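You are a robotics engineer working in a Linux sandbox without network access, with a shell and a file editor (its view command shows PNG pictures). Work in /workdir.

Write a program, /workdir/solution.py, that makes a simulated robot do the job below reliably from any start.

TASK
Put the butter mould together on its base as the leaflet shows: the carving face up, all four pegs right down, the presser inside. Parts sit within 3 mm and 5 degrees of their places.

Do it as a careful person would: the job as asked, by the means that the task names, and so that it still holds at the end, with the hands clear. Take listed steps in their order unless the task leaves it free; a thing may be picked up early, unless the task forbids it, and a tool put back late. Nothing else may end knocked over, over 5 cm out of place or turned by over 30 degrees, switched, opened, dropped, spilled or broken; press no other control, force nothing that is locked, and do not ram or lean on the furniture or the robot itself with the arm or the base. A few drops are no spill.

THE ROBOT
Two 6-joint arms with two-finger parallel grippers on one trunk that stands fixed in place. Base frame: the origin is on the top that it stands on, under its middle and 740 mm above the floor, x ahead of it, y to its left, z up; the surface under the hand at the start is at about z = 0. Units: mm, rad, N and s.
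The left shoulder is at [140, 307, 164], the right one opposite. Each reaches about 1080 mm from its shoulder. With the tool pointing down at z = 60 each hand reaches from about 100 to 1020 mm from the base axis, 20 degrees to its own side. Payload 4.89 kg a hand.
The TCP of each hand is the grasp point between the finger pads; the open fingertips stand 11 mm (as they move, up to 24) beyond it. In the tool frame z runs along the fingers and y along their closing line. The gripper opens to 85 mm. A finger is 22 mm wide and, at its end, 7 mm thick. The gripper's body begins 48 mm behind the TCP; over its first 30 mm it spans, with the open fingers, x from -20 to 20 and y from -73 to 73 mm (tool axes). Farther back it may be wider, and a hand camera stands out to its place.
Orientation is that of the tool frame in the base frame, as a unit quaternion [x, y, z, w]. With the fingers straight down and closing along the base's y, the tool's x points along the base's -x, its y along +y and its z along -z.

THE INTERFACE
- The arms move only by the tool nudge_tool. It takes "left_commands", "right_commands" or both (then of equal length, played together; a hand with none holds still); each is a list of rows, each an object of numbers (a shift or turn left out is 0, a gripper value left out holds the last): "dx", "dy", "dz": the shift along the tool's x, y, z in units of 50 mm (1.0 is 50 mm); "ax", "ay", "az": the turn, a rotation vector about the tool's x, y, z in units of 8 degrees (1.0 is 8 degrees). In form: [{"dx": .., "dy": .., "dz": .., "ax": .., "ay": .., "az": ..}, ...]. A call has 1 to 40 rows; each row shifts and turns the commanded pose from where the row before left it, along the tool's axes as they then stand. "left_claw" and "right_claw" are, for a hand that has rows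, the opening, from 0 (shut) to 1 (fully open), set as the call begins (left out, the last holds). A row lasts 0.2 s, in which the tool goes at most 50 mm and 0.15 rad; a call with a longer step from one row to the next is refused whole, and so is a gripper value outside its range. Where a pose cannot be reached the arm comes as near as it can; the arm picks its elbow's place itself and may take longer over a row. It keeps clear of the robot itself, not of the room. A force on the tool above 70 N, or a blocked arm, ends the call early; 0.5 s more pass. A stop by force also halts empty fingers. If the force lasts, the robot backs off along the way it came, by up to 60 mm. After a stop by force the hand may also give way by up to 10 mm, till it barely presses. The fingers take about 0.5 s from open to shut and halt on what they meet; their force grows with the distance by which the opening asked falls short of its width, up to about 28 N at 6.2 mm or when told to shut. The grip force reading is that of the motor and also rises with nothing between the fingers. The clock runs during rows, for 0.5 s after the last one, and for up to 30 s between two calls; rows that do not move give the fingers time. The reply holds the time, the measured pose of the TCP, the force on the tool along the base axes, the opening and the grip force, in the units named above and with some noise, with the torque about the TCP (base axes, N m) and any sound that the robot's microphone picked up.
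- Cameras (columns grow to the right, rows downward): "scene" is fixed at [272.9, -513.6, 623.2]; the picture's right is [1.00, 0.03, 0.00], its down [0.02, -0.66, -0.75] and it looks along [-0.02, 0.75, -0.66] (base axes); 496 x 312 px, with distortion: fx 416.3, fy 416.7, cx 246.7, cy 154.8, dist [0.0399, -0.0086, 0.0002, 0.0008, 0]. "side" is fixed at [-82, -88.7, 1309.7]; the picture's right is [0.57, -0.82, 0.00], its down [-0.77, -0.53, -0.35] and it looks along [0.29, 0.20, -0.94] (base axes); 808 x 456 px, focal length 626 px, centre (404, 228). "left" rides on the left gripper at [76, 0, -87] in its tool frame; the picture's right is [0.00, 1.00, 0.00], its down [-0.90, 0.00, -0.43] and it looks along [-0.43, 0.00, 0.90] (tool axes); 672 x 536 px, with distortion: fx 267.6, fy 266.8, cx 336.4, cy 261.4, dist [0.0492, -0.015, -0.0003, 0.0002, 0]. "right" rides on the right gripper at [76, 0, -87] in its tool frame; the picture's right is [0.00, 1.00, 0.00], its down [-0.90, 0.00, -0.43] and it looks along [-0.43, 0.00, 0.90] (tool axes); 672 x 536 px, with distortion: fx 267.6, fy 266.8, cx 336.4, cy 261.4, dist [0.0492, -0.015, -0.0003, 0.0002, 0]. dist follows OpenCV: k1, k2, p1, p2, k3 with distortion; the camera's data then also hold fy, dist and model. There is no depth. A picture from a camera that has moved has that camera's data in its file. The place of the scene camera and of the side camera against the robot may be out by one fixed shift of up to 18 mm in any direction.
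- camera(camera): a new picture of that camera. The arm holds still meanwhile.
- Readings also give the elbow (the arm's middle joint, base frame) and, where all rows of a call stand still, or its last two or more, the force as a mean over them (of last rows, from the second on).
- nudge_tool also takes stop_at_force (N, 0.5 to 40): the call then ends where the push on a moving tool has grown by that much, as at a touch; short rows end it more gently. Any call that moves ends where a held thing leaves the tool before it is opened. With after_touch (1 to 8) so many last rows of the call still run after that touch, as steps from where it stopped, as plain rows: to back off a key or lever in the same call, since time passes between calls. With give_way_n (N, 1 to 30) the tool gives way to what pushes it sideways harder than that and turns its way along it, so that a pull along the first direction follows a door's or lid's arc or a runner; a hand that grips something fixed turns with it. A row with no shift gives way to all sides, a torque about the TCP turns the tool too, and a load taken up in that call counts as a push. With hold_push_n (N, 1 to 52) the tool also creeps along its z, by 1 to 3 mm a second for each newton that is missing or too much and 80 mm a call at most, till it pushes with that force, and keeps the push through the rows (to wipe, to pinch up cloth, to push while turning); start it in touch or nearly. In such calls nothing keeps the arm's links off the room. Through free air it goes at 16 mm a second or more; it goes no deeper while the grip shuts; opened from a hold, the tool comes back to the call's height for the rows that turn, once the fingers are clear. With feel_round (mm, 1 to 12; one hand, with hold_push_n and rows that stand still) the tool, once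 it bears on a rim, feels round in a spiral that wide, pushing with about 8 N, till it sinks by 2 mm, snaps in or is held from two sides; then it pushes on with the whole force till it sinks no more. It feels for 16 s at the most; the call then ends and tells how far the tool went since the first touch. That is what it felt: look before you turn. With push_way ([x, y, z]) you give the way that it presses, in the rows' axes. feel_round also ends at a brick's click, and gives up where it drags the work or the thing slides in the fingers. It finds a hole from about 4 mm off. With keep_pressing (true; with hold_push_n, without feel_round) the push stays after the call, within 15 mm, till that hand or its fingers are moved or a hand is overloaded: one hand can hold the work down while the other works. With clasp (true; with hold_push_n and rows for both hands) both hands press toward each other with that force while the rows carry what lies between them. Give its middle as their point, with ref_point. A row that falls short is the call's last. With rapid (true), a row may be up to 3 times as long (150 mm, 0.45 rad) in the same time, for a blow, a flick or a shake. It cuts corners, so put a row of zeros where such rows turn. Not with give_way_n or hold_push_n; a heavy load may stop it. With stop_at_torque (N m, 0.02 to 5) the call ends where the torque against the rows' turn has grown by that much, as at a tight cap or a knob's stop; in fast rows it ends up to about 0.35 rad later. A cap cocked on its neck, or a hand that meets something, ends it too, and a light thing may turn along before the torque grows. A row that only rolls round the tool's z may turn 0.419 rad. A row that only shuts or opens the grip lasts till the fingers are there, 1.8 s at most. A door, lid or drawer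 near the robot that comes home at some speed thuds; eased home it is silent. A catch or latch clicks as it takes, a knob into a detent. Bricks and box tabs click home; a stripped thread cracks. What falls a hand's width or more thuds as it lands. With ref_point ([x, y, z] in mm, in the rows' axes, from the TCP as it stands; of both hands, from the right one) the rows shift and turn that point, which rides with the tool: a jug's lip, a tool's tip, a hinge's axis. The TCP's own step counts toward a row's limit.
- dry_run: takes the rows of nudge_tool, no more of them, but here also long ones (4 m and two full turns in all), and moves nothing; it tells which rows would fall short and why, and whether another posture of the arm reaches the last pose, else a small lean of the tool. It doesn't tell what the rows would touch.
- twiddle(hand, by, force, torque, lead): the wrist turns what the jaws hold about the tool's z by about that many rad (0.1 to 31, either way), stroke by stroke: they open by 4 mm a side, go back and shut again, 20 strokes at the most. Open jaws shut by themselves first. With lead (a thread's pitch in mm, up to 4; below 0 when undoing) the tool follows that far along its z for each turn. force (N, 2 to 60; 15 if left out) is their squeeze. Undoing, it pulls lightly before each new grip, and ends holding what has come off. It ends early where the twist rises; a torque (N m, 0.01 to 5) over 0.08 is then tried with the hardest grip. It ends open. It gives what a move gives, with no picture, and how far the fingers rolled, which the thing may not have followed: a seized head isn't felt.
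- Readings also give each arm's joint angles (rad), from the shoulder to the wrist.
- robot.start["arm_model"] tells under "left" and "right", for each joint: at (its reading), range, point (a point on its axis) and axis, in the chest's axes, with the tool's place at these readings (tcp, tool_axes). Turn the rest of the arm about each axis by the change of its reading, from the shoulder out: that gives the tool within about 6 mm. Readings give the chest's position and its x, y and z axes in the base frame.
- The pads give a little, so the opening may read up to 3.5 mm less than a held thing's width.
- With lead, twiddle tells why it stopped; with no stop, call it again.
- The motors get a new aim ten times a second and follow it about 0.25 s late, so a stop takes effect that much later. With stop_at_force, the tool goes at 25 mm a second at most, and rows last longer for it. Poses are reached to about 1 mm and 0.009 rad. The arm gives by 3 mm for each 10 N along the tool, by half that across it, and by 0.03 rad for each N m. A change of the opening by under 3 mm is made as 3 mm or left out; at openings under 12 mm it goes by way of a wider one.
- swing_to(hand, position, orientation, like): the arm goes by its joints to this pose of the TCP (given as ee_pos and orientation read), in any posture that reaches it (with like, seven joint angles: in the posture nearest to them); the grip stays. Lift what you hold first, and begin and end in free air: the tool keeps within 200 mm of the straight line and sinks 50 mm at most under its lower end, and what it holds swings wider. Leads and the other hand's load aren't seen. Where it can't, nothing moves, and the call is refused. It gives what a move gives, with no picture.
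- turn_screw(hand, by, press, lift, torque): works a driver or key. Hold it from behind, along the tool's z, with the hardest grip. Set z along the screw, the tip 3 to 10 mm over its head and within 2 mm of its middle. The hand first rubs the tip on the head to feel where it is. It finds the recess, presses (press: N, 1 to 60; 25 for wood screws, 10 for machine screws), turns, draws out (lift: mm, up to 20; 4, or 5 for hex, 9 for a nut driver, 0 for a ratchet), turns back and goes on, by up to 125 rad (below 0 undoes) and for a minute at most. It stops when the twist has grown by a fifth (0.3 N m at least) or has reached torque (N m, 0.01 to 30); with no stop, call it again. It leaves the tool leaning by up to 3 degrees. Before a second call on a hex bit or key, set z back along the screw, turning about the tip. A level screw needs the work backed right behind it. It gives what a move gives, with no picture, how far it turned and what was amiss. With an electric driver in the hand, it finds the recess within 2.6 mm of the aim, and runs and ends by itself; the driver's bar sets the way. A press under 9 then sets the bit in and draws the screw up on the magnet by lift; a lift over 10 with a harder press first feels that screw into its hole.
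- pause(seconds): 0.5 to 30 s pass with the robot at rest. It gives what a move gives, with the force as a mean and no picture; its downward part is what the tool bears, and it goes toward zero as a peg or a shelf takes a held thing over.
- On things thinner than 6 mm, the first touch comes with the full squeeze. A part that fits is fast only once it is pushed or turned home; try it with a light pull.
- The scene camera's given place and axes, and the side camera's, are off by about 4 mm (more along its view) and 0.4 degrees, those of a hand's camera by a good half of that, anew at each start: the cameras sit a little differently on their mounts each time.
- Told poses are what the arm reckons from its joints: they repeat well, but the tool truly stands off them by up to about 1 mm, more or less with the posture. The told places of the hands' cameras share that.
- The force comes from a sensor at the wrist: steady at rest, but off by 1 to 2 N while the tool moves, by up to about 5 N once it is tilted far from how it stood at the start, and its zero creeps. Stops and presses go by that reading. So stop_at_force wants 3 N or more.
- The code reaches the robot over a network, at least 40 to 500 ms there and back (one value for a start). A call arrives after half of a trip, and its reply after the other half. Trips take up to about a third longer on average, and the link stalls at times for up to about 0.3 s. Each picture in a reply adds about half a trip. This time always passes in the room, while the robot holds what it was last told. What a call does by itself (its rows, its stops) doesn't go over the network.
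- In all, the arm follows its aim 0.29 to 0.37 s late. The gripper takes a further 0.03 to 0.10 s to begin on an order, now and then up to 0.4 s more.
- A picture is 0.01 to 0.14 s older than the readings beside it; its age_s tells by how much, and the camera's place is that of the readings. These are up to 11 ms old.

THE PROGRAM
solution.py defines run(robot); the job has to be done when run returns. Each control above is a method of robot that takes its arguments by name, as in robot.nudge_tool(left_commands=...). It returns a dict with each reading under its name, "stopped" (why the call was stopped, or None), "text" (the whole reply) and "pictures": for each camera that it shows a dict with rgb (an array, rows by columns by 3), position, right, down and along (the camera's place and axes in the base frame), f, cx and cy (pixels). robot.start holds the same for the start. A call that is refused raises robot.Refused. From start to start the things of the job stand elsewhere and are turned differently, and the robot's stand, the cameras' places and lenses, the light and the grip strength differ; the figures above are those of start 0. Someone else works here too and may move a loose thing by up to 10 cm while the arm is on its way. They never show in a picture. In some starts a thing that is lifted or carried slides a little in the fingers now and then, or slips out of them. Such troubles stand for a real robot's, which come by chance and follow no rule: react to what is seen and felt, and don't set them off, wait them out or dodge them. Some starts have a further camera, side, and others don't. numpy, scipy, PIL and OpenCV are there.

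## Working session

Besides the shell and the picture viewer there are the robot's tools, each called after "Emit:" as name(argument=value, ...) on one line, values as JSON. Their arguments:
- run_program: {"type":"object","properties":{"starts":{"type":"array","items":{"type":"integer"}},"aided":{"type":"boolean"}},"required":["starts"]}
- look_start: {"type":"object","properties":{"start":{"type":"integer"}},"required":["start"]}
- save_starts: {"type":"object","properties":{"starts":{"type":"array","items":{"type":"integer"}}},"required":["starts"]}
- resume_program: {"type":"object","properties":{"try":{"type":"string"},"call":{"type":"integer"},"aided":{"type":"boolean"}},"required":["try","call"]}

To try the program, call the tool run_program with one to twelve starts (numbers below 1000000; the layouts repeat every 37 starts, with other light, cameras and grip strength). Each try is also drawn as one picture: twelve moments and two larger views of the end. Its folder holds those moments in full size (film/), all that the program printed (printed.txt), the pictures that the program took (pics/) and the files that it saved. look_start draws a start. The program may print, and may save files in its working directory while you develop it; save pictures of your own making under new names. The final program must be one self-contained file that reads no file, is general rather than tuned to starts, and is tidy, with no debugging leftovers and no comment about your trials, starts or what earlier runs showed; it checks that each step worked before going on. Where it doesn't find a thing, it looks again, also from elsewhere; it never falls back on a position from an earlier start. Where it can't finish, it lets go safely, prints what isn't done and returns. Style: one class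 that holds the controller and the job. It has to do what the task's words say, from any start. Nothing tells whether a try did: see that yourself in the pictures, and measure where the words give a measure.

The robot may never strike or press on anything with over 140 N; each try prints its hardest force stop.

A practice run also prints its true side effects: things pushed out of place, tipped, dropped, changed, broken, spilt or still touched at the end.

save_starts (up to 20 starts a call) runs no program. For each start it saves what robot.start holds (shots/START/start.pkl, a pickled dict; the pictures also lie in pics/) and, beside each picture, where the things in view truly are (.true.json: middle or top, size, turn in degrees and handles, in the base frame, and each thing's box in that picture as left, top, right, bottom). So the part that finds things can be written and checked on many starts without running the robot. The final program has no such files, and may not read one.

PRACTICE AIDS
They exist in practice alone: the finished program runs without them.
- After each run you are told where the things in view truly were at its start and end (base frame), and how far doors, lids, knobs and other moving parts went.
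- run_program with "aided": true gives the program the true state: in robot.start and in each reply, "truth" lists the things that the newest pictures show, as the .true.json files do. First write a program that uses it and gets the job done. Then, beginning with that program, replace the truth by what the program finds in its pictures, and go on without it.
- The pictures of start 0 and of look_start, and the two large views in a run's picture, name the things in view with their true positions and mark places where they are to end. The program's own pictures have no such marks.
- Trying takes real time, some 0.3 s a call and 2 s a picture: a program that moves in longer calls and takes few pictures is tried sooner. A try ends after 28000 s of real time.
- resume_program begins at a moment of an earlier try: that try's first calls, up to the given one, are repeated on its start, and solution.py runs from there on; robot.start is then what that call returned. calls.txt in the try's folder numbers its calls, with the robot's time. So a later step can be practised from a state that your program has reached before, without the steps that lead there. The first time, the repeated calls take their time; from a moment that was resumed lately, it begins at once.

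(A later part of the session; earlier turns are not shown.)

```bash
cd /workdir && cat src/a_geometry.py src/b_parts.py
```

```text
"""Puts the butter mould together on its base: plate, end boards, side boards, pegs, presser.

Lengths are in mm and angles in rad. Poses are 4 x 4 matrices in the robot's base frame unless
said otherwise. A part's own frame has x along its length, z up and its origin under its middle.
"""
import functools
import itertools
from types import SimpleNamespace as Record

import cv2
import numpy as np
from scipy.ndimage import distance_transform_edt, gaussian_filter1d
from scipy.sparse.csgraph import dijkstra
from scipy.spatial.transform import Rotation

inv = np.linalg.inv
norm = np.linalg.norm
UP = np.array([0.0, 0.0, 1.0])
SIGNS = (1, -1)


# ---------------------------------------------------------------------------------------------
# Poses

def make_pose(position=(0, 0, 0), turn=(0, 0, 0)):
    """The pose with this position and this rotation vector."""
    pose = np.eye(4)
    pose[:3, :3] = Rotation.from_rotvec(turn).as_matrix()
    pose[:3, 3] = position
    return pose


def flat_pose(x, y, z=0.0, yaw=0.0):
    return make_pose((x, y, z), (0, 0, yaw))


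def tool_down(x, y, z, yaw=0.0, pitch=0.0):
    """A tool pose with the fingers down; the hand's camera looks a little toward yaw."""
    return flat_pose(x, y, z, yaw) @ make_pose(turn=(0, np.pi + pitch, 0))


def raised(pose, height):
    return flat_pose(0, 0, height) @ pose


def backed(tool, distance):
    return tool @ flat_pose(0, 0, -distance)


def tilt(tool):
    """The angle by which the fingers point away from straight down."""
    return np.arccos(np.clip(-tool[2, 2], -1, 1))


def carry(pose, points):
    """Points given in the frame of the pose, in the frame around it."""
    return points @ pose[:3, :3].T + pose[:3, 3]


def turn_of(pose):
    return Rotation.from_matrix(pose[:3, :3]).as_rotvec()


def gap_between(a, b):
    """The distance and the angle between two poses."""
    return norm(a[:3, 3] - b[:3, 3]), norm(turn_of(inv(a) @ b))


def blend(a, b, share):
    """The pose that lies this share of the way from a to b."""
    pose = a @ make_pose(turn=share * turn_of(inv(a) @ b))
    pose[:3, 3] = a[:3, 3] + share * (b[:3, 3] - a[:3, 3])
    return pose


def straight(a, b, step):
    """Poses on the straight way from a to b, at most a step apart, without a itself."""
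    length, angle = gap_between(a, b)
    count = max(1, int(np.ceil(max(length, 350 * angle) / step)))
    return [blend(a, b, (i + 1) / count) for i in range(count)]


def unit(vectors):
    return (vectors + 1e-12) / norm(vectors + 1e-12, axis=-1, keepdims=True)


def grid(*axes):
    return np.array(list(itertools.product(*axes)), float)


# ---------------------------------------------------------------------------------------------
# The things on the table: solid boxes for clearance and hiding, edges for measuring

def box(x, y, z):
    """A box given by three ranges; a single number stands for plus and minus that."""
    low, high = np.array([(-r, r) if np.isscalar(r) else r for r in (x, y, z)], float).T
    return make_pose((low + high) / 2), (high - low) / 2


def line(a, b, spacing=3.0):
    """Rows of point and direction along a straight edge."""
    a, b = np.array(a, float), np.array(b, float)
    length = norm(b - a)
    count = max(2, int(length / spacing))
    shares = np.linspace(2, length - 2, count) / length
    return np.c_[a + shares[:, None] * (b - a), np.tile((b - a) / length, (count, 1))]


def rim(half_x, half_y, z, spacing=3.0):
    corners = [(half_x, half_y, z), (-half_x, half_y, z), (-half_x, -half_y, z), (half_x, -half_y, z)]
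    return np.vstack([line(corners[i - 1], corners[i], spacing) for i in range(4)])


def circle(x, y, z, radius, count=20):
    angles = np.arange(count) * 2 * np.pi / count
    cos, sin, zero = np.cos(angles), np.sin(angles), np.zeros(count)
    return np.c_[x + radius * cos, y + radius * sin, z + zero, -sin, cos, zero]


def flank(radius, low, high):
    """Rows of radius, height and the normal's slope along the side of a turned shape."""
    return grid([radius], np.arange(low, high, 2.0), [0])


def rounding(radius, height, size, sign):
    """The same for a rounded upper (+1) or lower (-1) corner of a turned shape."""
    slopes = np.radians(np.arange(2, 60, 2.0)) * sign
    return np.c_[radius - size * (1 - np.cos(slopes)), height + size * (np.sin(slopes) - sign), slopes]


def post(radius, low, high):
    """Two crossed boxes that nearly fill a cylinder."""
    pose, half = box(0.7 * radius, 0.7 * radius, (low, high))
    return [(pose, half), (pose @ flat_pose(0, 0, 0, np.pi / 4), half)]


def petal_edges():
    sides = np.vstack([line((8.5, y, 14), (16.5, y, 14)) for y in (2.25, -2.25)])
    turns = [flat_pose(0, 0, 0, angle) for angle in np.arange(12) * np.pi / 6]
    return np.vstack([np.c_[carry(turn, sides[:, :3]), carry(turn, sides[:, 3:])] for turn in turns])


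def slab_edges(half_x, half_y, low, high, spacing=3.0):
    posts = [line((x, y, low), (x, y, high)) for x, y in grid((half_x, -half_x), (half_y, -half_y))]
    return np.vstack([rim(half_x, half_y, low, spacing), rim(half_x, half_y, high, spacing), *posts])


def board_edges(half_profile):
    profile = half_profile + [(-x, z) for x, z in reversed(half_profile)]
    edges = []
    for (x0, z0), (x1, z1) in zip(profile, profile[1:] + profile[:1]):
        edges += [line((x0, y, z0), (x1, y, z1)) for y in (8, -8)] + [line((x0, -8, z0), (x0, 8, z0), 2)]
    return np.vstack(edges)


def frame_boxes(inner_x, inner_y, height):
    """The base's material round a recess."""
    return ([box(x, 70, (0, height)) for x in ((inner_x, 100), (-100, -inner_x))]
            + [box(100, y, (0, height)) for y in ((inner_y, 70), (-70, -inner_y))])


def pinch(width, closing, height, slides=(0,), depths=(6, 3, 0, -3)):
    """Two opposite faces to take a part by: their distance, the turns that lay the fingers' closing
    line across them, the places on them, and how far beyond such a place the fingertips may stand."""
    return Record(width=width, closing=closing, height=height, slides=slides, depths=depths)


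ACROSS = [flat_pose(0, 0, 0, yaw) for yaw in (0, np.pi)]
ALONG = [flat_pose(0, 0, 0, sign * np.pi / 2) for sign in SIGNS]
AROUND = [flat_pose(0, 0, 0, yaw) for yaw in np.arange(12) * np.pi / 6]
UPRIGHT = [make_pose(turn=(sign * np.pi / 2, 0, 0)) for sign in SIGNS]

POCKET_Z, SEAT_Z, BOARD_HEIGHT, PEG_SHAFT = 18.0, 22.0, 55.0, 65.0
HOLE_RADIUS = 4.6
HOLES = grid((63, -63), (38, -38))
BLOCK_HOLES = [flat_pose(x, 0, 8) for x in (-75, -25, 25, 75)]
LEAFLET_LEAN = make_pose(turn=(-np.radians(28), 0, 0))

# foot: half of the underside's size; stances: the turns about x and y, in degrees, in which it can rest;
# slack: how far above its seat a seated part may be measured
KINDS = {
    "base": Record(
        height=26, stances=[(0, 0)],
        boxes=[box(100, 70, (0, POCKET_Z)), *frame_boxes(71.8, 46.8, 26), *frame_boxes(55.2, 30.2, SEAT_Z)],
        edges=np.vstack([slab_edges(100, 70, 0, 26, 4), rim(71.8, 46.8, 26), rim(55.2, 30.2, SEAT_Z),
                         *(circle(x, y, SEAT_Z, HOLE_RADIUS) for x, y in HOLES)])),
    "plate": Record(
        height=14, foot=(54.5, 29.5), stances=[(0, 0), (180, 0), (90, 0)], slack=1.8,
        pinches=[pinch(59, ACROSS, 11.5, (0, 15, -15, 30, -30)), pinch(14, UPRIGHT, 7, (35, -35), [6])],
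        boxes=[box(54.3, 29.3, (0.4, 13.6))],
        edges=np.vstack([slab_edges(54.3, 29.3, 0.4, 13.6), petal_edges()])),
    "end board": Record(
        height=BOARD_HEIGHT, foot=(46, 8), stances=[(0, 0), (90, 0), (180, 0)], slack=2.2,
        pinches=[pinch(16, ACROSS, 38, (0, 15, -15), [6]), pinch(59, ALONG, 42),
                 pinch(55, UPRIGHT, 27.5, (0, 20, -20)), pinch(16, ACROSS, 17, (0, 30, -30), [6])],
        boxes=[box(46, 8, (0, 27.3)), box(29.5, 8, (0, BOARD_HEIGHT))],
        edges=np.vstack([board_edges([(46, 0), (46, 27.3), (29.5, 27.3), (29.5, BOARD_HEIGHT)]),
                         *(circle(x, 0, 27.3, HOLE_RADIUS) for x in (38, -38))])),
    "side board": Record(
        height=BOARD_HEIGHT, foot=(54.5, 8), stances=[(0, 0), (90, 0), (180, 0)], slack=2.2,
        pinches=[pinch(16, ACROSS, 38, (0, 10, -10, 25, -25, 40, -40), [6]),
                 pinch(55, UPRIGHT, 27.5, (0, 20, -20, 35, -35)), pinch(16, ACROSS, 17, (0, 35, -35), [6])],
        boxes=[box(54.5, 8, (0, BOARD_HEIGHT)), box(71, 8, (27.7, BOARD_HEIGHT))],
        edges=np.vstack([board_edges([(54.5, 0), (54.5, 27.7), (71, 27.7), (71, BOARD_HEIGHT)]),
                         *(circle(x, 0, BOARD_HEIGHT, HOLE_RADIUS) for x in (63, -63))])),
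    "peg": Record(
        height=81, foot=(0, 0), stances=[(87, 0)], slack=4.5,
        pinches=[pinch(15, AROUND, 74, depths=(6, 3)), pinch(8, AROUND, 28, depths=(6, 3))],
        boxes=post(4, 0, PEG_SHAFT) + post(7.5, PEG_SHAFT, 80),
        edges=circle(0, 0, 0.3, 3.8, 36),
        turned=np.vstack([flank(4, 2, PEG_SHAFT), flank(7.5, PEG_SHAFT + 1, 77),
                          rounding(7.5, PEG_SHAFT, 0.5, -1), rounding(7.5, 81, 3.3, 1)])),
    "presser": Record(
        height=84, foot=(54, 29), stances=[(0, 0), (101, 0), (0, 120)], slack=3.0,
        pinches=[pinch(32, AROUND, 66, depths=[6]), pinch(18, AROUND, 32, depths=[6]),
                 pinch(12, UPRIGHT, 6, (35, -35), [6])],
        boxes=[box(53.8, 28.8, (0.4, 11.6))] + post(9, 12, 60) + post(16, 60, 82),
        edges=slab_edges(53.8, 28.8, 0.4, 11.6),
        turned=np.vstack([flank(9, 24, 56), flank(16, 64, 78), rounding(16, 84, 6, 1)])),
    "peg block": Record(
        height=36, stances=[(0, 0)], boxes=[box(100, 25, (0, 36))], edges=slab_edges(100, 25, 0, 36, 4)),
    "carving": Record(height=14, boxes=[], edges=petal_edges()),
    "leaflet": Record(
        boxes=[(LEAFLET_LEAN @ make_pose((0, 25, 149)), np.array([210, 25, 149.0])),
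               box(210, (50, 195), (0, 100)), box(210, (135, 195), (0, 265))]),
    "open fingers": Record(
        boxes=[],
        edges=np.vstack([edge for y in (42.5, -42.5) for edge in (
            line((-10.5, y, 4), (-10.5, y, -10), 2), line((9, y, 10.4), (-9, y, 10.4), 2),
            line((11, y, 7.35), (11, 1.19 * y, 7.35), 1))])),
}


def solid_of(things):
    """The boxes of these things in the base frame."""
    return [(thing.pose @ pose, half) for thing in things for pose, half in KINDS[thing.kind].boxes]


def box_distance(points, boxes):
    """How far each point is outside the nearest box (negative inside)."""
    to_box = inv(np.array([pose for pose, _ in boxes]))
    halves = np.array([half for _, half in boxes])
    x, y, z = (np.abs(points @ to_box[:, i, :3].T + to_box[:, i, 3]) - halves[:, i] for i in range(3))
    outside = np.sqrt(np.maximum(x, 0) ** 2 + np.maximum(y, 0) ** 2 + np.maximum(z, 0) ** 2)
    return (outside + np.minimum(np.maximum(np.maximum(x, y), z), 0)).min(-1)


def part_balls(kind, pose):
    """Rows of centre and radius that outline a part at this pose."""
    shape = KINDS[kind]
    balls = [(*point, 0) for point in shape.edges[::5, :3]]
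    balls += [(0, 0, height, radius) for radius, height, slope in getattr(shape, "turned", [])[::3] if not slope]
    return placed(pose, np.array(balls))


def placed(pose, balls):
    return np.c_[carry(pose, balls[:, :3]), balls[:, 3]]


def bottom(balls):
    return (balls[:, 2] - balls[:, 3]).min()


def middle(thing):
    return carry(thing.pose, KINDS[thing.kind].height / 2 * UP)


def resting(kind, turn):
    """The pose of a thing that is turned so and touches the table, its middle over the origin."""
    pose = make_pose(turn=turn) @ flat_pose(0, 0, -KINDS[kind].height / 2)
    return raised(pose, -bottom(part_balls(kind, pose)))


def upended(kind):
    """The turn that swaps a thing's top and bottom."""
    return make_pose(KINDS[kind].height * UP, (np.pi, 0, 0))


def upright_peg(thing):
    return thing.kind == "peg" and thing.pose[2, 2] > 0.99


def alike(kind):
    """The turns of a thing that leave it looking the same."""
    return AROUND if kind == "peg" else ACROSS


def seats(kind):
    """Where the leaflet puts parts of this kind, in the frame of the mould's base."""
    return {
        "plate": [flat_pose(0, 0, POCKET_Z)],
        "end board": [flat_pose(63 * sign, 0, SEAT_Z, np.pi / 2) for sign in SIGNS],
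        "side board": [flat_pose(0, 38 * sign, SEAT_Z) for sign in SIGNS],
        "peg": [flat_pose(x, y, SEAT_Z + BOARD_HEIGHT - PEG_SHAFT) for x, y in HOLES],
        "presser": [flat_pose(0, 0, POCKET_Z + KINDS["plate"].height)],
    }[kind]


def misfit(kind, seat, pose):
    """How far a part's ends are beside their places, how high its highest corner is, and its lean."""
    offset, foot = inv(seat) @ pose, KINDS[kind].foot
    return (norm(offset[:2, 3]) + foot[0] * abs(offset[1, 0]), offset[2, 3] + np.abs(offset[2, :2]) @ foot,
            np.arccos(min(offset[2, 2], 1)))
```

```bash
cd /workdir && cat src/d_vision.py; cat dev/hook_log.py; cat dev/sv.py; cat dev/taps.sh
```

```text
# ---------------------------------------------------------------------------------------------
# Pictures of the hand cameras

CAMERA_MOUNT = np.array([[0, -0.9032, -0.4292, 75.6], [1, 0, 0, 0], [0, -0.4292, 0.9032, -87.1], [0, 0, 0, 1]])


def project(view, points):
    """The pixels of points given in the camera's frame."""
    depth = np.maximum(points[..., 2], 1.0)
    x, y = np.clip(points[..., 0] / depth, -1.7, 1.7), np.clip(points[..., 1] / depth, -1.4, 1.4)
    k1, k2, p1, p2, k3 = view.dist
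    square = np.minimum(x * x + y * y, 3.0)
    gain = 1 + square * (k1 + square * (k2 + square * k3))
    return view.centre + view.focal * np.stack([x * gain + 2 * p1 * x * y + p2 * (square + 2 * x * x),
                                                y * gain + 2 * p2 * x * y + p1 * (square + 2 * y * y)], -1)


def pixels_of(view, points):
    return project(view, carry(inv(view.camera), points))


def sample(image, pixels, smoothing=cv2.INTER_LINEAR):
    """The image's values at a two-dimensional array of pixels; zero outside of it."""
    return cv2.remap(image, pixels.astype(np.float32), None, smoothing)


def unblocked(view):
    """An image that is 1 where neither the robot nor the picture's border is in the way."""
    balls = hand_balls(view.opening)
    groups = [np.c_[carry(view.tool, balls[:, :3]), balls[:, 3] + 1][balls[:, 2] > -90]]
    bodies = [(MAST, MAST_RADII + 5)]
    for hand in HANDS:
        count = FORE_LINK if hand == view.hand else len(LINK_RADII)
        bodies.append((arm_body(hand, view.joints[hand])[1][0, :count], LINK_RADII[:count] + 8))
    for capsules, radii in bodies:
        for (a, b), radius in zip(capsules, radii):
            spine = np.linspace(a, b, int(2 * norm(b - a) / radius) + 2)
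            groups.append(np.c_[spine, np.full(len(spine), radius)])
    balls = np.vstack(groups)
    centres = carry(inv(view.camera), balls[:, :3])
    free = np.zeros(view.rgb.shape[:2], np.float32)
    free[3:450, 3:-3] = 1
    angles = np.linspace(0, 2 * np.pi, 16, endpoint=False)[:, None]
    for centre, radius in zip(centres, balls[:, 3]):
        if centre[2] > radius:
            across = np.cross(centre, (0, 1, 0))
            other = np.cross(centre, across)
            outline = centre + radius * (np.cos(angles) * across / norm(across) + np.sin(angles) * other / norm(other))
            cv2.fillConvexPoly(free, cv2.convexHull(project(view, outline).round().astype(np.int32)), 0)
    return free


def blank(view, free, points):
    """Clears that part of the image in which a convex thing with these corners stands."""
    hull = cv2.convexHull(pixels_of(view, points).round().astype(np.int32))
    cv2.fillConvexPoly(free, hull, 0)
    cv2.polylines(free, [hull], True, 0, 7)


def woodiness(view):
    """An image that goes from 0 on the grey top to 1 on wood, whatever the light's colour."""
    red, green, blue = np.log(cv2.GaussianBlur(view.image, (0, 0), 0.8) + 6).transpose(2, 0, 1)
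    warmth = red - (green + blue) / 2
    spots = pixels_of(view, grid(np.arange(0, 520, 15), np.arange(-540, 541, 15), [0]))[None]
    on_top = sample(warmth, spots)[sample(view.free, spots) > 0.99]
    grey = np.percentile(on_top if len(on_top) > 50 else warmth, 30)
    return np.clip((warmth - grey - 0.10) / 0.14, 0, 1)


def prepare(view):
    view.image = view.rgb.astype(np.float32)
    view.free = unblocked(view)
    view.wood = woodiness(view)
    view.contrast = 0.03 * np.median(view.image[:300]) + 1
    return view


def hidden(eye, points, boxes, growth):
    """Which points lie behind or inside one of the boxes, these grown by so much."""
    covered = np.zeros(len(points), bool)
    for pose, half in boxes:
        start = (eye - pose[:3, 3]) @ pose[:3, :3]
        rays = (points - eye) @ pose[:3, :3] + 1e-9
        near, far = (-half - growth - start) / rays, (half + growth - start) / rays
        enter, leave = np.minimum(near, far).max(1), np.maximum(near, far).min(1)
        covered |= (enter < leave) & (enter < 1) & (leave > 0)
    return covered


def outline(turned, eye):
    """Rows of point and direction along the outline that a turned shape shows to the eye."""
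    radius, height, slope = turned.T
    cosine = (radius - np.tan(slope) * (eye[2] - height)) / max(norm(eye[:2]), 1e-3)
    shown = np.abs(cosine) < 0.995
    radius, height, slope = np.tile(turned[shown], (2, 1)).T
    angle = np.arctan2(eye[1], eye[0]) + np.outer(SIGNS, np.arccos(cosine[shown])).ravel()
    points = np.c_[radius * np.cos(angle), radius * np.sin(angle), height]
    along = np.cross(np.c_[np.cos(angle), np.sin(angle), np.tan(slope)], eye - points)
    return np.c_[points, along / norm(along, axis=1, keepdims=True)]


def visible_edges(view, kind, pose, boxes):
    """The edge points in sight of a part at this pose: in the camera's frame, as pixels, and
    their normals in the picture."""
    shape = KINDS[kind]
    seen = inv(view.camera) @ pose
    eye = inv(seen)[:3, 3]
    edges = np.vstack([shape.edges, outline(shape.turned, eye)]) if hasattr(shape, "turned") else shape.edges
    points = carry(seen, edges[:, :3])
    if not len(points):
        return points, points[:, :2], points[:, :2]
    pixels = project(view, points)
    tangents = project(view, carry(seen, edges[:, :3] + 0.1 * edges[:, 3:])) - pixels
    lengths = norm(tangents, axis=1)
    keep = (points[:, 2] > 30) & (lengths * points[:, 2] > 0.025 * view.focal[0])
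    keep &= (sample(view.free, pixels[None])[0] > 0.99) | (kind == "open fingers")
    keep[keep] = ~hidden(eye, edges[keep, :3], shape.boxes, -0.2)
    keep[keep] = ~hidden(view.camera[:3, 3], carry(pose, edges[keep, :3]), boxes, 1.0)
    return points[keep], pixels[keep], (tangents[:, ::-1] * [1, -1])[keep] / lengths[keep, None]


def find_edges(view, pixels, normals, reach):
    """How far along its normal each pixel has an edge of the picture, and a weight from 0 to 1."""
    steps = np.arange(-reach - 2.5, reach + 2.51, 0.33)
    tangents = normals[:, ::-1] * [1, -1]
    profiles = sum(sample(view.image, (pixels + shift * tangents)[:, None] + steps[:, None] * normals[:, None],
                          cv2.INTER_CUBIC) for shift in (-1, 0, 1))
    slope = norm(gaussian_filter1d(profiles, 1.6 + reach / 5, axis=1, order=1), axis=2)
    before, middle, after = slope[:, :-2], slope[:, 1:-1], slope[:, 2:]
    steps = steps[1:-1]
    peaks = middle * (middle > before) * (middle >= after) * (np.abs(steps) <= reach) * np.exp(-(steps / reach) ** 2)
    best = np.arange(len(pixels)), peaks.argmax(1)
    bend = np.minimum(before[best] - 2 * middle[best] + after[best], -1e-6)
    offsets = steps[best[1]] + 0.165 * (before[best] - after[best]) / bend
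    weights = np.clip(middle[best] / view.contrast / 3 - 0.25, 0, 1) * (peaks[best] > 0)
    return np.where(weights > 0, offsets, 0), weights


def edge_rows(view, kind, pose, pivot, boxes, reach):
    """For each edge point in sight: its offset in pixels, its weight, and how the point moves
    with a step of the part about the pivot and with a step of the camera."""
    points, pixels, normals = visible_edges(view, kind, pose, boxes)
    if len(points) < 8:
        return np.zeros((0, 14))
    slope = np.stack([((project(view, points + step) - pixels) * normals).sum(1) * 100 for step in np.eye(3) / 100], 1)
    pivot = inv(view.camera) @ pivot
    return np.c_[(*find_edges(view, pixels, normals, reach),
                  slope @ pivot[:3, :3], np.cross(points - pivot[:3, 3], slope) @ pivot[:3, :3],
                  -slope, -np.cross(points, slope))]


STANDING = np.array([15, 15, 0.7, 0.003, 0.003, 0.15])
SEATED = np.array([2, 2, 2, 0.03, 0.03, 0.03])
STEADY = np.array([1, 1, 1, 6, 6, 6])
LEANING = np.array([15, 15, 10, 0.3, 0.3, 0.3])
MOUNT_SPREAD = np.array([3, 3, 3, 0.006, 0.006, 0.006])
COARSE, FINE, NARROW = (8, 6, 4, 3, 2, 1.5), (4, 2.5, 1.5, 1.2), (2, 1.5, 1.2)


def fit_things(views, things, others, spreads=STANDING, reaches=FINE, pivot=None, mounts=None):
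    """Copies of the things, moved so that their edges fit the pictures, each with the count of its
    edge points in sight, and the number (support) and share of them that agree. The spreads say how far they may move about the pivot
    (else about their own middles). Where mounts are given, those of the cameras are fitted too."""
    count = len(things)
    steps = np.zeros((count + len(HANDS), 6))
    if mounts is not None:
        errors = [inv(CAMERA_MOUNT) @ mounts[hand] for hand in HANDS]
        steps[count:] = [np.r_[error[:3, 3], turn_of(error)] for error in errors]
    stiffness = 1 / np.square(np.r_[np.tile(spreads, count), MOUNT_SPREAD, MOUNT_SPREAD])
    pivots = [make_pose(middle(thing)) if pivot is None else pivot for thing in things]
    fitted = [Record(**vars(thing)) for thing in things]
    for reach in reaches:
        sets = []
        for index, thing in enumerate(fitted):
            boxes = solid_of([other for other in (*fitted, *others) if other is not thing])
            centre = thing.pose @ inv(things[index].pose) @ pivots[index]
            sets += [(index, view, edge_rows(view, thing.kind, thing.pose, centre, boxes, reach)) for view in views]
        if mounts is not None:
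            sets += [(-1, view, edge_rows(view, "open fingers", view.tool, view.tool, [], 2 * reach))
                     for view in views if view.opening > FULL_OPENING - 1]
        table = np.vstack([rows for _, _, rows in sets])
        owners = np.concatenate([np.full(len(rows), index) for index, _, rows in sets])
        cameras = np.concatenate([np.full(len(rows), count + HANDS.index(view.hand)) for _, view, rows in sets])
        slopes = np.zeros((len(table), len(steps), 6))
        slopes[owners >= 0, owners[owners >= 0]] = table[owners >= 0, 2:8]
        slopes[np.arange(len(table)), cameras] = table[:, 8:] * (mounts is not None)
        offsets, weights, slopes = table[:, 0], table[:, 1], slopes.reshape(len(table), steps.size)
        change = np.zeros(steps.size)
        for scale in reach * np.array([1.0, 0.6, 0.4, 0.3]):
            trust = weights / (1 + ((offsets - slopes @ change) / scale) ** 2) / max(1.0, reach / 2) ** 2
            change = np.linalg.solve(slopes.T * trust @ slopes + np.diag(stiffness),
                                     slopes.T @ (trust * offsets) - stiffness * steps.ravel())
        steps += change.reshape(-1, 6)
        agrees = (weights > 0.15) & (np.abs(offsets - slopes @ change) < 0.8)
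        for index, (thing, step, centre) in enumerate(zip(fitted, steps, pivots)):
            thing.pose = centre @ make_pose(step[:3], step[3:]) @ inv(centre) @ things[index].pose
            thing.count, thing.support = np.sum(owners == index), agrees[owners == index].sum()
            thing.agreement = thing.support / (thing.count + 5)
        if mounts is not None:
            mounts.update({hand: CAMERA_MOUNT @ make_pose(step[:3], step[3:])
                           for hand, step in zip(HANDS, steps[count:])})
            for view in views:
                view.camera = view.tool @ mounts[view.hand]
    return fitted


def fit_thing(views, kind, pose, others, **options):
    return fit_things(views, [Record(kind=kind, pose=pose)], others, **options)[0]


def better_fit(fit, rivals):
    """The first fit, unless a rival explains clearly more of the pictures."""
    return max([fit, *rivals], key=lambda other: 3 * other.support - other.count + (other is fit) * (6 + fit.count / 10))

import pickle, traceback, time, builtins
np.set_printoptions(suppress=True, linewidth=200, precision=2)
LOG = open('log.txt', 'w')
def say(*a): builtins.print(*a, file=LOG, flush=True)
def print(*a): say('PRINT', *a); builtins.print(*a)
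def six(T): return np.r_[T[:3, 3], np.degrees(turn_of(T))]
class Spy:
    def __init__(s, r): s.r = r; s.start = r.start; s.Refused = r.Refused; s.n = 0; s.truth = r.start.get('truth')
    def __getattr__(s, name):
        f = getattr(s.r, name)
        def g(**k):
            o = f(**k); s.n += 1
            if o.get('truth'): s.truth = o['truth']
            if name not in ('camera', 'dry_run'):
                h = 'left' if 'left_commands' in k or k.get('hand') == 'left' else 'right'
                opts = {a[:7]: (round(b, 2) if isinstance(b, float) else b) for a, b in k.items() if 'commands' not in a}
                say(f"  #{s.n} t{o['t']:.1f} {h[0]} rows{len(k.get(h + '_commands', []))} {opts or ''} pos", np.array(o[h + '_ee_pos']), 'F', np.array(o[h + '_ft_force']), 'w %.1f g %.0f' % (o[h + '_width'], o[h + '_grasp_force']), (o['stopped'] or '')[8:70])
                t = o['text']
                extra = [l for l in t.split('\n') if not l.startswith(('t:', 'left_', 'right_', 'chest', 'truth', 'left joints', 'right joints', 'stopped in', 'stops so far'))]
                if any(x.strip() for x in extra): say('      TEXT', ' | '.join(extra)[:300])
            return o
        return g
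VIEWS = []; QUIET = []
_fit = fit_thing
def lite(t): return Record(kind=t.kind, pose=t.pose, agreement=getattr(t, 'agreement', 0))
def fit_thing(views, kind, pose, others, **o):
    f = _fit(views, kind, pose, others, **o)
    if len(views) < 2 and not QUIET and o.get('reaches') is not COARSE and not ('pivot' in o and o['reaches'] is FINE):
        say(f'    fit v{views[-1].n} {kind} a{f.agreement:.2f} n{f.count} at', f.pose[:3, 3], 'step', six(inv(pose) @ f.pose))
        VIEWS[views[-1].n].fits.append((Record(kind=kind, pose=pose), f, [lite(t) for t in others], {k: v for k, v in o.items() if k != 'mounts'}))
    return f
_better = better_fit
def better_fit(fit, rivals):
    b = _better(fit, rivals)
    if b is not fit: say(f'    RIVAL {b.kind} a{fit.agreement:.2f}->{b.agreement:.2f} n{b.count}', six(inv(fit.pose) @ b.pose))
    return b
class Dev(MouldBuilder):
    def look(s, hand):
        v = super().look(hand); v.n = len(VIEWS)
        w = Record(**{k: x for k, x in vars(v).items() if k not in ('image', 'free', 'wood', 'rgb')})
        w.jpg = cv2.imencode('.png', v.rgb)[1]; w.fits = []; w.truth = s.robot.truth; w.call = s.robot.n
        w.load = s.load[hand] and Record(kind=s.load[hand].kind, grip=s.load[hand].grip)
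        VIEWS.append(w); say(f'  #{s.robot.n} look v{v.n}'); return v
    def sight(s, hand, seat, *a):
        t, h = super().sight(hand, seat, *a); say('    SIGHT', s.load[hand].kind, 'h %.1f' % h, six(inv(t) @ s.load[hand].pose)); return t, h
    def refit(s, views, thing, **o):
        f = super().refit(views, thing, **o)
        if len(views) > 1: say(f'    refit {thing.kind} a{f.agreement:.2f} n{f.count} at', middle(f), 'step', six(inv(thing.pose) @ f.pose))
        return f
    def search(s, views, wood, kind, place):
        f = super().search(views, wood, kind, place); say(f'    SEARCH {kind} a{f.agreement:.2f} m{f.merit:.2f} at', middle(f), 'up', f.pose[:3, 2]); return f
    def take_stock(s, views, place=None):
        say('STOCK views', [v.n for v in views]); t0 = time.time()
        STOCKS.append(Record(views=[v.n for v in views], things=[Record(kind=t.kind, pose=t.pose, seat=t.seat) for t in s.things], leaflet=s.leaflet, held=[i for i, t in enumerate(s.things) if any(t is u for u in s.load.values())], mount=dict(s.mount), calibrated=s.calibrated, focus=place))
        r = super().take_stock(views, place); say('   took %.0f s' % (time.time() - t0), 'missing', [t.kind for t in s.things if t.pose is None], 'undone', s.undone(), 'wall', s.wall); return r
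    def register(s, views): QUIET.append(1); super().register(views); QUIET.pop()
    last_focus = None
    def look_round(s, place): s.last_focus = place; say('ROUND', place); return super().look_round(place)
    def note_seat(s, part):
        super().note_seat(part)
        for pl in s.free_seats(part.kind, part):
            m = misfit(part.kind, pl, part.pose)
            if m[0] < 20: say('    SEAT', part.kind, np.array(m) * [1, 1, 57.3], part.seat is not None)
STOCKS = []
def wrap(name):
    f = getattr(MouldBuilder, name)
    def g(s, *a, **k):
        say(name.upper(), *[x if isinstance(x, str) else x.kind if hasattr(x, 'kind') else f'w{x.width} c{x.cost} tilt{np.degrees(tilt(x.tool)):.0f}' for x in a if isinstance(x, (str, Record))])
        return f(s, *a, **k)
    setattr(Dev, name, g)
for n in ('take', 'put', 'survey', 'fetch', 'park', 'travel', 'set_down', 'hand_over', 'lay_down', 'review', 'relays'): wrap(n)
def dump():
    pickle.dump(VIEWS, open('views.pkl', 'wb')); pickle.dump(STOCKS, open('stocks.pkl', 'wb'))
MOST_TROUBLES = 6
def run(robot):
    m = Dev(Spy(robot))
    try: m.build(); m.finish()
    except Exception:
        say(traceback.format_exc()); print(traceback.format_exc()[-120:])
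    dump()
"""sv.py run v1 v2 ... [-z x0,y0,x1,y1,scale] [-n]: logged views with the fits drawn in"""
import sys; sys.path[:0]=['.','dev']
from core import *
import pickle
def load(run):
    V=pickle.load(open(f'runs/{run}/views.pkl','rb'))
    for v in V: v.rgb=cv2.imdecode(v.jpg,1)
    return V
def draw(v,crop=(0,0,672,440),k=1,marks=True,fits=None):
    prepare(v); x0,y0,x1,y1=crop
    im=cv2.resize(v.rgb[y0:y1,x0:x1,::-1],None,fx=k,fy=k,interpolation=cv2.INTER_CUBIC).copy()
    im=np.clip(im*1.25,0,255).astype(np.uint8)
    if marks:
        for (t0,f,others,o),c in zip(fits or v.fits,[(0,255,0),(255,255,0),(0,255,255),(255,0,255)]*5):
            px=visible_edges(v,f.kind,f.pose,solid_of(others))[1]
            for p in ((px-[x0,y0]+.5)*k-.5): cv2.circle(im,(int(p[0]*8),int(p[1]*8)),4*int(k>1.5)+3,c,-1,cv2.LINE_AA,3)
    cv2.putText(im,f'v{v.n}',(4,16),0,.55,(255,255,255),1)
    return im
def sheet(ims,out='a.jpg',W=1400):
    n=max(1,W//ims[0].shape[1]); n=min(n,len(ims)); ims=ims+[ims[0]*0]*(-len(ims)%n)
    cv2.imwrite(out,np.vstack([np.hstack(ims[i:i+n]) for i in range(0,len(ims),n)]),[1,88])
if __name__=='__main__':
    a=sys.argv[1:]; crop=(0,0,672,440); k=1; marks='-n' not in a
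    if not marks: a.remove('-n')
    if '-z' in a:
        i=a.index('-z'); z=[float(x) for x in a[i+1].split(',')]; crop=tuple(map(int,z[:4])); k=z[4]; del a[i:i+2]
    V=load(a[0]); sheet([draw(V[int(i)],crop,k,marks) for i in a[1:]])
#!/bin/bash
for d in runs/$1*; do echo -n "${d#runs/}:"; grep -E "^TAKE|SIGHT|^PRINT|^SURVEY|^ROUND|^SET_DOWN|^HAND_OVER|^LAY|^PUT" $d/log.txt | awk '{if($1=="TAKE"){printf " | %s",substr($3,1,3)} else if($1=="PUT")n=0; else if($1=="SIGHT"){n++; if(n>2){for(i=1;i<NF;i++)if($i=="h")printf " %s",$(i+1)}} else if($1=="PRINT"){$1="";printf " [%s]",$0} else printf " %s",$1}'; echo; done
```

```bash
cd /workdir && cat src/e_zgrasps.py; ls runs/030_start44 runs/030_start45; grep -n -i "presser" runs/030_start44/log.txt | head -80
```

```text
# ---------------------------------------------------------------------------------------------
# Choosing grasps

CRUISE_HEIGHT = 120.0
FINGER_ROOM, HANDOVER_ROOM = 10.0, 16.0
STAND_OFF, HANDOVER_STAND_OFF = 36.0, 140.0
STEEPEST = np.radians(55)
HAND_GAP = 8.0


@functools.cache
def grasps(kind):
    """The ways to hold a part, each with its tool pose in the part's frame, its width and a cost."""
    shape, found = KINDS[kind], []
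    for rank, faces in enumerate(shape.pinches):
        balls = hand_balls(faces.width)
        for slide, closing, pitch, depth in itertools.product(
                faces.slides, faces.closing, np.radians(np.arange(-180, 180, 15)), faces.depths):
            tool = backed(flat_pose(slide, 0, faces.height) @ closing @ tool_down(0, 0, 0, 0, pitch),
                          tip_reach(faces.width) - depth)
            if (box_distance(carry(tool, balls[:, :3]), shape.boxes) - balls[:, 3]).min() > -0.5:
                cost = 12 * rank + abs(slide) / 5 + 2.5 * (6 - depth)
                # The hand's camera has to see both ends of a part to tell how it lies in the fingers.
                ends = carry(inv(tool), grid(np.ptp(shape.edges[:, 0]) / 2 * np.array(SIGNS), [0], [faces.height]))
                cost += 5 * (ends[:, 0].min() < -65) + 8 * (ends[:, 0].min() < -75 or ends[:, 0].max() > 100)
                found.append(Record(tool=tool, width=faces.width, cost=cost))
    return found


def reach_path(tool):
    """The empty hand's poses from a grasp back along the fingers, then up to cruising height."""
    clear = backed(tool, STAND_OFF)
    rise = max(0, CRUISE_HEIGHT - bottom(placed(clear, hand_balls(40))))
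    return [tool, backed(tool, STAND_OFF / 2), clear, raised(clear, rise / 2), raised(clear, rise)]


def lift_path(kind, pose, grasp):
    """The loaded hand's poses up to cruising height, round the bracket if the part is under that."""
    balls = np.vstack([part_balls(kind, pose), placed(pose @ grasp.tool, hand_balls(grasp.width))])
    shadow = carry(pose, KINDS[kind].edges[:, :3]) * [1, 1, 0] + BRACKET[0][2, 3] * UP
    shifts = sorted(grid((0, 15, 30, 45), (0, 15, -15, 30, -30, 45, -45), [0]), key=norm)
    shift = next((shift for shift in shifts if box_distance(shadow + shift, [BRACKET]).min() > 6), shifts[0])
    tool, heights = pose @ grasp.tool, np.linspace(20, max(20, CRUISE_HEIGHT - bottom(balls)), 5)
    return [tool, raised(tool, 20)] + [flat_pose(*shift[:2], height) @ tool for height in heights]


def leeway(hand, joints, boxes):
    """How far an arm can turn from here before its low shoulder sweeps a tall thing, and the
    postures within that range in which it can wait out of the way."""
    postures = joints + grid(np.linspace(-6, 6, 401), *5 * [[0]])
    gaps = box_distance(arm_body(hand, postures * [1, 0, 1, 1, 1, 1])[1][:, UPPER_LINK, 0], boxes)
    blocked = postures[gaps < min(LINK_RADII[UPPER_LINK] + TRAVEL_GAP, gaps[200] - 0.1), 0]
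    low, high = blocked[blocked < joints[0]].max(initial=-6), blocked[blocked > joints[0]].min(initial=6)
    roomy = room_gap(hand, PARKS, hand_balls(FULL_OPENING), boxes)[0] > TRAVEL_GAP
    return Record(joints=joints, low=low, high=high, parks=PARKS[roomy & (low < PARKS[:, 0]) & (PARKS[:, 0] < high)])


def tightness(hand, tools, grasp, kind, room):
    """A cost for how tight these tool poses are with the other arm parked; infinite if they can't be had."""
    joints = np.array([solve_arm(hand, tool) for tool in tools])
    if not room.leeway[hand].low < joints[:, 0].min() <= joints[:, 0].max() < room.leeway[hand].high:
        return np.inf
    balls = np.vstack([hand_balls(grasp.width + FINGER_ROOM), hand_balls(grasp.width)[:3]])
    gap = room_gap(hand, joints, balls, room.boxes)[0].min()
    if gap < 0.5:
        return np.inf
    balls = np.vstack([balls, part_balls(kind, inv(grasp.tool))])
    body = -np.inf
    for park in room.leeway[OTHER[hand]].parks:
        body = max(body, body_gap(hand, joints, park, balls).min())
        if body > 20:
            break
    return np.inf if body < 0 else max(0, 5 - gap) * 2 + max(0, 20 - body) / 2


def awkwardness(hand, kind, pose, grasp, room):
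    """The cost of taking or leaving a part at this pose with this grasp."""
    balls = placed(pose @ grasp.tool, hand_balls(grasp.width + FINGER_ROOM))
    if (box_distance(balls[:, :3], room.boxes) - balls[:, 3]).min() < 0.5:
        return np.inf
    return tightness(hand, reach_path(pose @ grasp.tool) + lift_path(kind, pose, grasp)[1:], grasp, kind, room)


def effort(start, goal):
    return np.abs(goal - start) @ JOINT_LEVER / 1500


def best_leave(hand, kind, grasp, start, targets, room, limit=np.inf):
    """The cheapest pose, of those that look like one of the targets, at which to leave a held part."""
    poses = [target @ turn for target in targets for turn in alike(kind) if tilt(target @ grasp.tool) < STEEPEST]
    costs = [20 * tilt(pose @ grasp.tool) + effort(start, solve_arm(hand, pose @ grasp.tool)) for pose in poses]
    best = None
    for index in np.argsort(costs)[:16]:
        if costs[index] + 1 < limit:
            cost = costs[index] + awkwardness(hand, kind, poses[index], grasp, room)
            if cost < limit:
                best, limit = Record(cost=cost, pose=poses[index]), cost
    return best


def best_take(kind, pose, room, sequel):
    """The cheapest hand and grasp for taking a part at this pose, or None.

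    sequel(hand, grasp, joints at the grasp, highest cost) plans what is to be done with it then."""
    options = [(grasp.cost + 20 * tilt(pose @ grasp.tool), grasp) for grasp in grasps(kind)
               if tilt(pose @ grasp.tool) < STEEPEST]
    best, limit = None, np.inf
    for (cost, grasp), hand in itertools.product(sorted(options, key=lambda option: option[0]), HANDS):
        if cost + 5 > limit:
            break
        start = solve_arm(hand, pose @ grasp.tool)
        cost += effort(room.leeway[hand].joints, start) + awkwardness(hand, kind, pose, grasp, room)
        rest = sequel(hand, grasp, start, limit - cost) if cost < limit else None
        if rest:
            best, limit = Record(hand=hand, grasp=grasp), cost + rest.cost
    return best


def meeting(giver, kind, held, grasp, spots, room):
    """A pose of a part at which both hands, leaning toward each other, can hold it; or None."""
    taker = OTHER[giver]
    up, across = -(held.tool + grasp.tool)[:3, 2], (grasp.tool - held.tool)[:3, 2] * MIRROR[taker][1]
    turn = Rotation.align_vectors([UP, (0, 1, 0)], [up, across])[0].as_rotvec()
    for spot, yaw in itertools.product(spots, np.radians((0, 30, -30, 60, -60, 90, -90))):
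        pose = flat_pose(*spot, CRUISE_HEIGHT + 15, yaw) @ resting(kind, turn)
        near, far = ([solve_arm(hand, backed(pose @ hold.tool, distance))
                      for hand, hold in ((giver, held), (taker, grasp))] for distance in (0, HANDOVER_STAND_OFF))
        if np.isnan([near, far]).any():
            continue
        arms = [arm_body(hand, joints)[1][:, :HAND_LINKS[1]] for hand, joints in zip((giver, taker), near)]
        radii = LINK_RADII[:HAND_LINKS[1]]
        if capsule_gap(arms[0], radii, arms[1][0], radii) > 40 and all(
                body_gap(hand, far[i], near[1 - i], hand_balls(hold.width)) > 0
                and tightness(hand, [pose @ hold.tool], hold, kind, room) < 8
                for i, (hand, hold) in enumerate(((giver, held), (taker, grasp)))):
            return pose
    return None


def best_handover(giver, kind, held, spots, room, limit=np.inf):
    """The most upright grasp with which the other hand can take a held part over, and where; or None."""
    own = placed(held.tool, hand_balls(held.width + HANDOVER_ROOM))
    steepest = max(tilt(held.tool) - 0.5, 0.8)
    options = [(grasp.cost + 40 * tilt(grasp.tool), grasp) for grasp in grasps(kind)
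               if tilt(grasp.tool) < steepest and -0.3 < held.tool[:3, 2] @ grasp.tool[:3, 2] < 0.55]
    for cost, grasp in sorted((option for option in options if option[0] < limit), key=lambda option: option[0]):
        other = placed(grasp.tool, hand_balls(grasp.width + HANDOVER_ROOM))
        if (norm(own[:, None, :3] - other[:, :3], axis=2) - own[:, 3:] - other[:, 3]).min() > HAND_GAP:
            pose = meeting(giver, kind, held, grasp, spots, room)
            if pose is not None:
                return Record(cost=cost, grasp=grasp, pose=pose)
    return None
runs/030_start44:
calls.txt
film
film.png
log.txt
pics
printed.txt
solution.py
stocks.pkl
views.pkl

runs/030_start45:
calls.txt
film
film.png
log.txt
pics
printed.txt
solution.py
stocks.pkl
views.pkl
49:    SEARCH presser a0.90 m1.35 at [ 200.46 -404.48   41.87] up [-0.  0.  1.]
59:   took 21 s missing [] undone ['plate', 'end board', 'side board', 'peg', 'presser'] wall 699.0
115:    refit presser a0.79 n302 at [ 200.65 -404.93   41.65] step [-0.7  -0.35 -0.66  0.05  0.    0.64]
126:   took 4 s missing [] undone ['end board', 'side board', 'peg', 'presser'] wall 699.0
215:    refit presser a0.86 n393 at [ 200.53 -404.94   41.66] step [ 0.03  0.09  0.01 -0.03 -0.09 -0.54]
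227:   took 1 s missing [] undone ['end board', 'side board', 'peg', 'presser'] wall 699.0
620:    refit presser a0.64 n331 at [ 200.58 -405.25   41.68] step [-0.29 -0.19  0.02 -0.08  0.02  0.13]
638:   took 10 s missing [] undone ['peg', 'presser'] wall 699.0
704:    fit v87 presser a0.76 n24 at [ 200.13 -404.43   -0.33] step [ 0.7   0.84 -0.01  0.    0.   -0.39]
749:FETCH presser
750:TAKE left presser w32 c0.0 tilt0
755:    fit v94 presser a0.88 n189 at [ 200.15 -404.58   -1.39] step [ 0.56  0.79 -1.06  0.05  0.1   0.2 ]
758:    fit v95 presser a0.85 n191 at [ 199.3  -404.5    -2.05] step [-0.15  0.84 -0.66  0.05  0.07  0.04]
763:    fit v96 presser a0.73 n150 at [ 199.98 -404.67   -1.97] step [-0.13 -0.29  0.12 -0.07  0.16 -0.19]
769:    fit v97 presser a0.13 n160 at [298.73   0.17 117.7 ] step [ 0.28  0.1  -0.05  0.07 -0.19  0.02]
770:    RIVAL presser a0.13->0.24 n162 [-0.48 -0.33 -2.56 -0.21  0.3  -0.06]
773:    SIGHT presser h 86.6 [ 0.35  1.26 86.09 -0.24  0.38 -0.35]
776:    fit v98 presser a0.12 n161 at [299.86  -0.07  96.79] step [-0.1   0.17  0.1   0.08  0.02 -0.03]
779:    SIGHT presser h 65.4 [ 0.39  0.14 65.24  0.03 -0.14  0.21]
785:    fit v99 presser a0.14 n161 at [299.39   0.91  78.45] step [-0.13  0.02  0.09 -0.    0.04 -0.  ]
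786:    RIVAL presser a0.14->0.36 n168 [ 1.09 -3.14  0.09 -2.59 -0.66  0.14]
789:    SIGHT presser h 49.2 [ 1.3   0.77 46.81 -2.2   1.39  0.4 ]
793:    fit v100 presser a0.33 n161 at [302.98   1.86  81.92] step [ 0.36 -0.16 -0.13 -0.1  -0.24  0.04]
796:    SIGHT presser h 54.2 [ 1.84 -2.8  50.26 -3.62 -2.22 -0.24]
803:    fit v101 presser a0.16 n125 at [302.02   0.05  76.65] step [-0.08 -0.22 -0.04 -0.14  0.04 -0.06]
804:    RIVAL presser a0.16->0.39 n120 [-0.31 -0.1  -7.76  0.07  0.19  0.21]
807:    SIGHT presser h 46.4 [ 0.5  -2.05 45.02  1.42  0.71  0.43]
813:    fit v102 presser a0.16 n124 at [301.51  -2.65  77.  ] step [-0.05  0.09  0.08  0.04 -0.02  0.02]
814:    RIVAL presser a0.16->0.40 n120 [ 0.17 -0.44 -9.48 -0.08 -0.09  0.11]
817:    SIGHT presser h 46.5 [-2.13 -1.72 45.29  1.75 -0.34 -0.08]
823:    fit v103 presser a0.22 n161 at [297.8    1.83  77.46] step [ 0.6   0.17 -0.07  0.12 -0.41  0.09]
824:    RIVAL presser a0.22->0.39 n171 [-0.07 -4.71  0.65 -3.95 -0.02  0.31]
827:    SIGHT presser h 48.4 [ 1.62  1.83 45.95 -2.34  1.3   0.14]
831:    fit v104 presser a0.44 n158 at [302.71   2.02  80.12] step [-0.36  0.77  0.3   0.46  0.14  0.03]
834:    SIGHT presser h 51.7 [ 2.84 -3.66 48.36 -3.54 -1.65  0.04]
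841:    fit v105 presser a0.28 n126 at [301.6    1.03  75.84] step [ 0.32 -0.07 -0.07 -0.05 -0.24 -0.03]
842:    RIVAL presser a0.28->0.43 n171 [ 0.13 -4.17  0.68 -3.49 -0.15  0.29]
845:    SIGHT presser h 44.7 [ 1.24 -1.33 44.34  0.37  0.21  0.13]
851:    fit v106 presser a0.16 n124 at [301.94  -3.28  76.24] step [ 0.   -0.05  0.13 -0.07 -0.07  0.02]
852:    RIVAL presser a0.16->0.48 n119 [ 0.1   0.21 -9.39  0.17 -0.01  0.14]
855:    SIGHT presser h 35.9 [-2.47 -1.73 35.26  0.56 -0.39  0.33]
859:PRINT the presser doesn't go into its place
866:    fit v107 presser a0.08 n160 at [320.52 145.9  117.3 ] step [-0.01  0.11  0.01  0.06  0.   -0.03]
870:    fit v108 presser a0.08 n161 at [183.92  89.03 117.26] step [ 0.03  0.01  0.01  0.01 -0.01  0.  ]
876:    fit v109 presser a0.05 n132 at [ 91.69 -99.44 238.61] step [-0.03 -0.01  0.   -0.    0.02 -0.02]
880:    fit v110 presser a0.20 n161 at [ 281.27 -148.62  117.32] step [ 0.12 -0.05 -0.03 -0.03 -0.06 -0.03]
884:    fit v111 presser a0.13 n160 at [417.55 -92.06 116.94] step [-0.02  0.01 -0.01  0.01  0.01 -0.02]
888:    fit v112 presser a0.10 n160 at [437.17  54.58 116.29] step [ 0.01  0.12  0.02  0.07 -0.   -0.01]
889:    RIVAL presser a0.10->0.15 n164 [ 0.54 -0.07  7.5  -0.06 -0.29  0.03]
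911:   took 2 s missing [] undone ['presser'] wall 699.0
916:    fit v113 presser a0.12 n160 at [299.36  -1.67 110.38] step [ 0.04  0.03 -0.    0.02 -0.02 -0.03]
917:    RIVAL presser a0.12->0.20 n163 [ 0.03 -0.05  8.38 -0.03  0.    0.03]
920:    SIGHT presser h 79.1 [ 1.17 -0.15 78.7  -0.3  -0.23 -0.5 ]
923:    fit v114 presser a0.09 n160 at [300.61  -1.23  96.53] step [ 0.06 -0.04 -0.   -0.03 -0.03 -0.04]
926:    SIGHT presser h 65.0 [ 0.69  0.94 64.93  0.02  0.05  0.1 ]
934:    fit v115 presser a0.11 n120 at [300.45   0.1   66.18] step [-0.33 -0.03  0.04 -0.02  0.19 -0.06]
935:    RIVAL presser a0.11->0.41 n125 [-0.05 -2.85  0.15 -2.03  0.03  0.03]
938:    SIGHT presser h 34.7 [-0.1   0.88 34.51 -0.08  0.17  0.04]
943:    fit v116 presser a0.06 n89 at [299.82  -1.23  65.03] step [-0.24  0.    0.03  0.    0.14  0.01]
944:    RIVAL presser a0.06->0.10 n63 [ 0.01 -0.03 -2.72  0.   -0.02  0.03]
947:    SIGHT presser h 33.8 [ 0.92  0.39 33.55  0.09 -0.19  0.  ]
952:    fit v117 presser a0.01 n92 at [299.74  -0.1   63.97] step [ 0.03 -0.06 -0.   -0.03 -0.02 -0.01]
953:    RIVAL presser a0.01->0.24 n135 [-0.06 12.19  0.81  8.67  0.05 -0.11]
956:    SIGHT presser h 33.1 [-0.37  0.41 32.57  0.12  0.51  0.5 ]
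961:    fit v118 presser a0.34 n111 at [299.1    0.18  64.37] step [-0.3  -0.73 -0.05 -0.42  0.18 -0.03]
964:    SIGHT presser h 33.0 [-0.18  0.49 32.89 -0.01  0.1   0.03]
969:    fit v119 presser a0.02 n76 at [300.52  -0.19  64.28] step [-0.23  0.02  0.03  0.01  0.13  0.04]
970:    RIVAL presser a0.02->0.24 n142 [ 0.09 12.84  0.92  9.15 -0.04 -0.11]
973:    SIGHT presser h 33.0 [ 0.14  1.14 32.68  0.32 -0.15 -0.38]
978:    fit v120 presser a0.09 n63 at [299.51   0.72  63.29] step [ 0.06 -0.12 -0.02 -0.07 -0.02 -0.04]
981:    SIGHT presser h 32.1 [-1.29  0.54 31.85 -0.03  0.28  0.06]
986:    fit v121 presser a0.20 n92 at [299.39  -0.39  63.61] step [-0.09 -0.01  0.01 -0.    0.05 -0.  ]
987:    RIVAL presser a0.20->0.30 n107 [-0.38 -0.38  1.72 -0.21  0.23 -0.1 ]
990:    SIGHT presser h 32.2 [ 0.19  0.29 32.01  0.14 -0.12  0.12]
995:    fit v122 presser a0.14 n89 at [299.47  -0.82  63.09] step [ 0.03 -0.18 -0.02 -0.1  -0.02 -0.03]
996:    RIVAL presser a0.14->0.38 n116 [-0.73 -0.47  1.63 -0.23  0.44  0.08]
999:    SIGHT presser h 31.8 [ 0.44  0.57 31.62 -0.09 -0.16  0.04]
1002:PRINT the presser doesn't go into its place
1009:    fit v123 presser a0.04 n160 at [260.24 141.55 117.85] step [-0.22 -0.01 -0.    0.01  0.12  0.03]
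1010:    RIVAL presser a0.04->0.17 n161 [ 0.35  0.01  4.22 -0.02 -0.19 -0.02]
```

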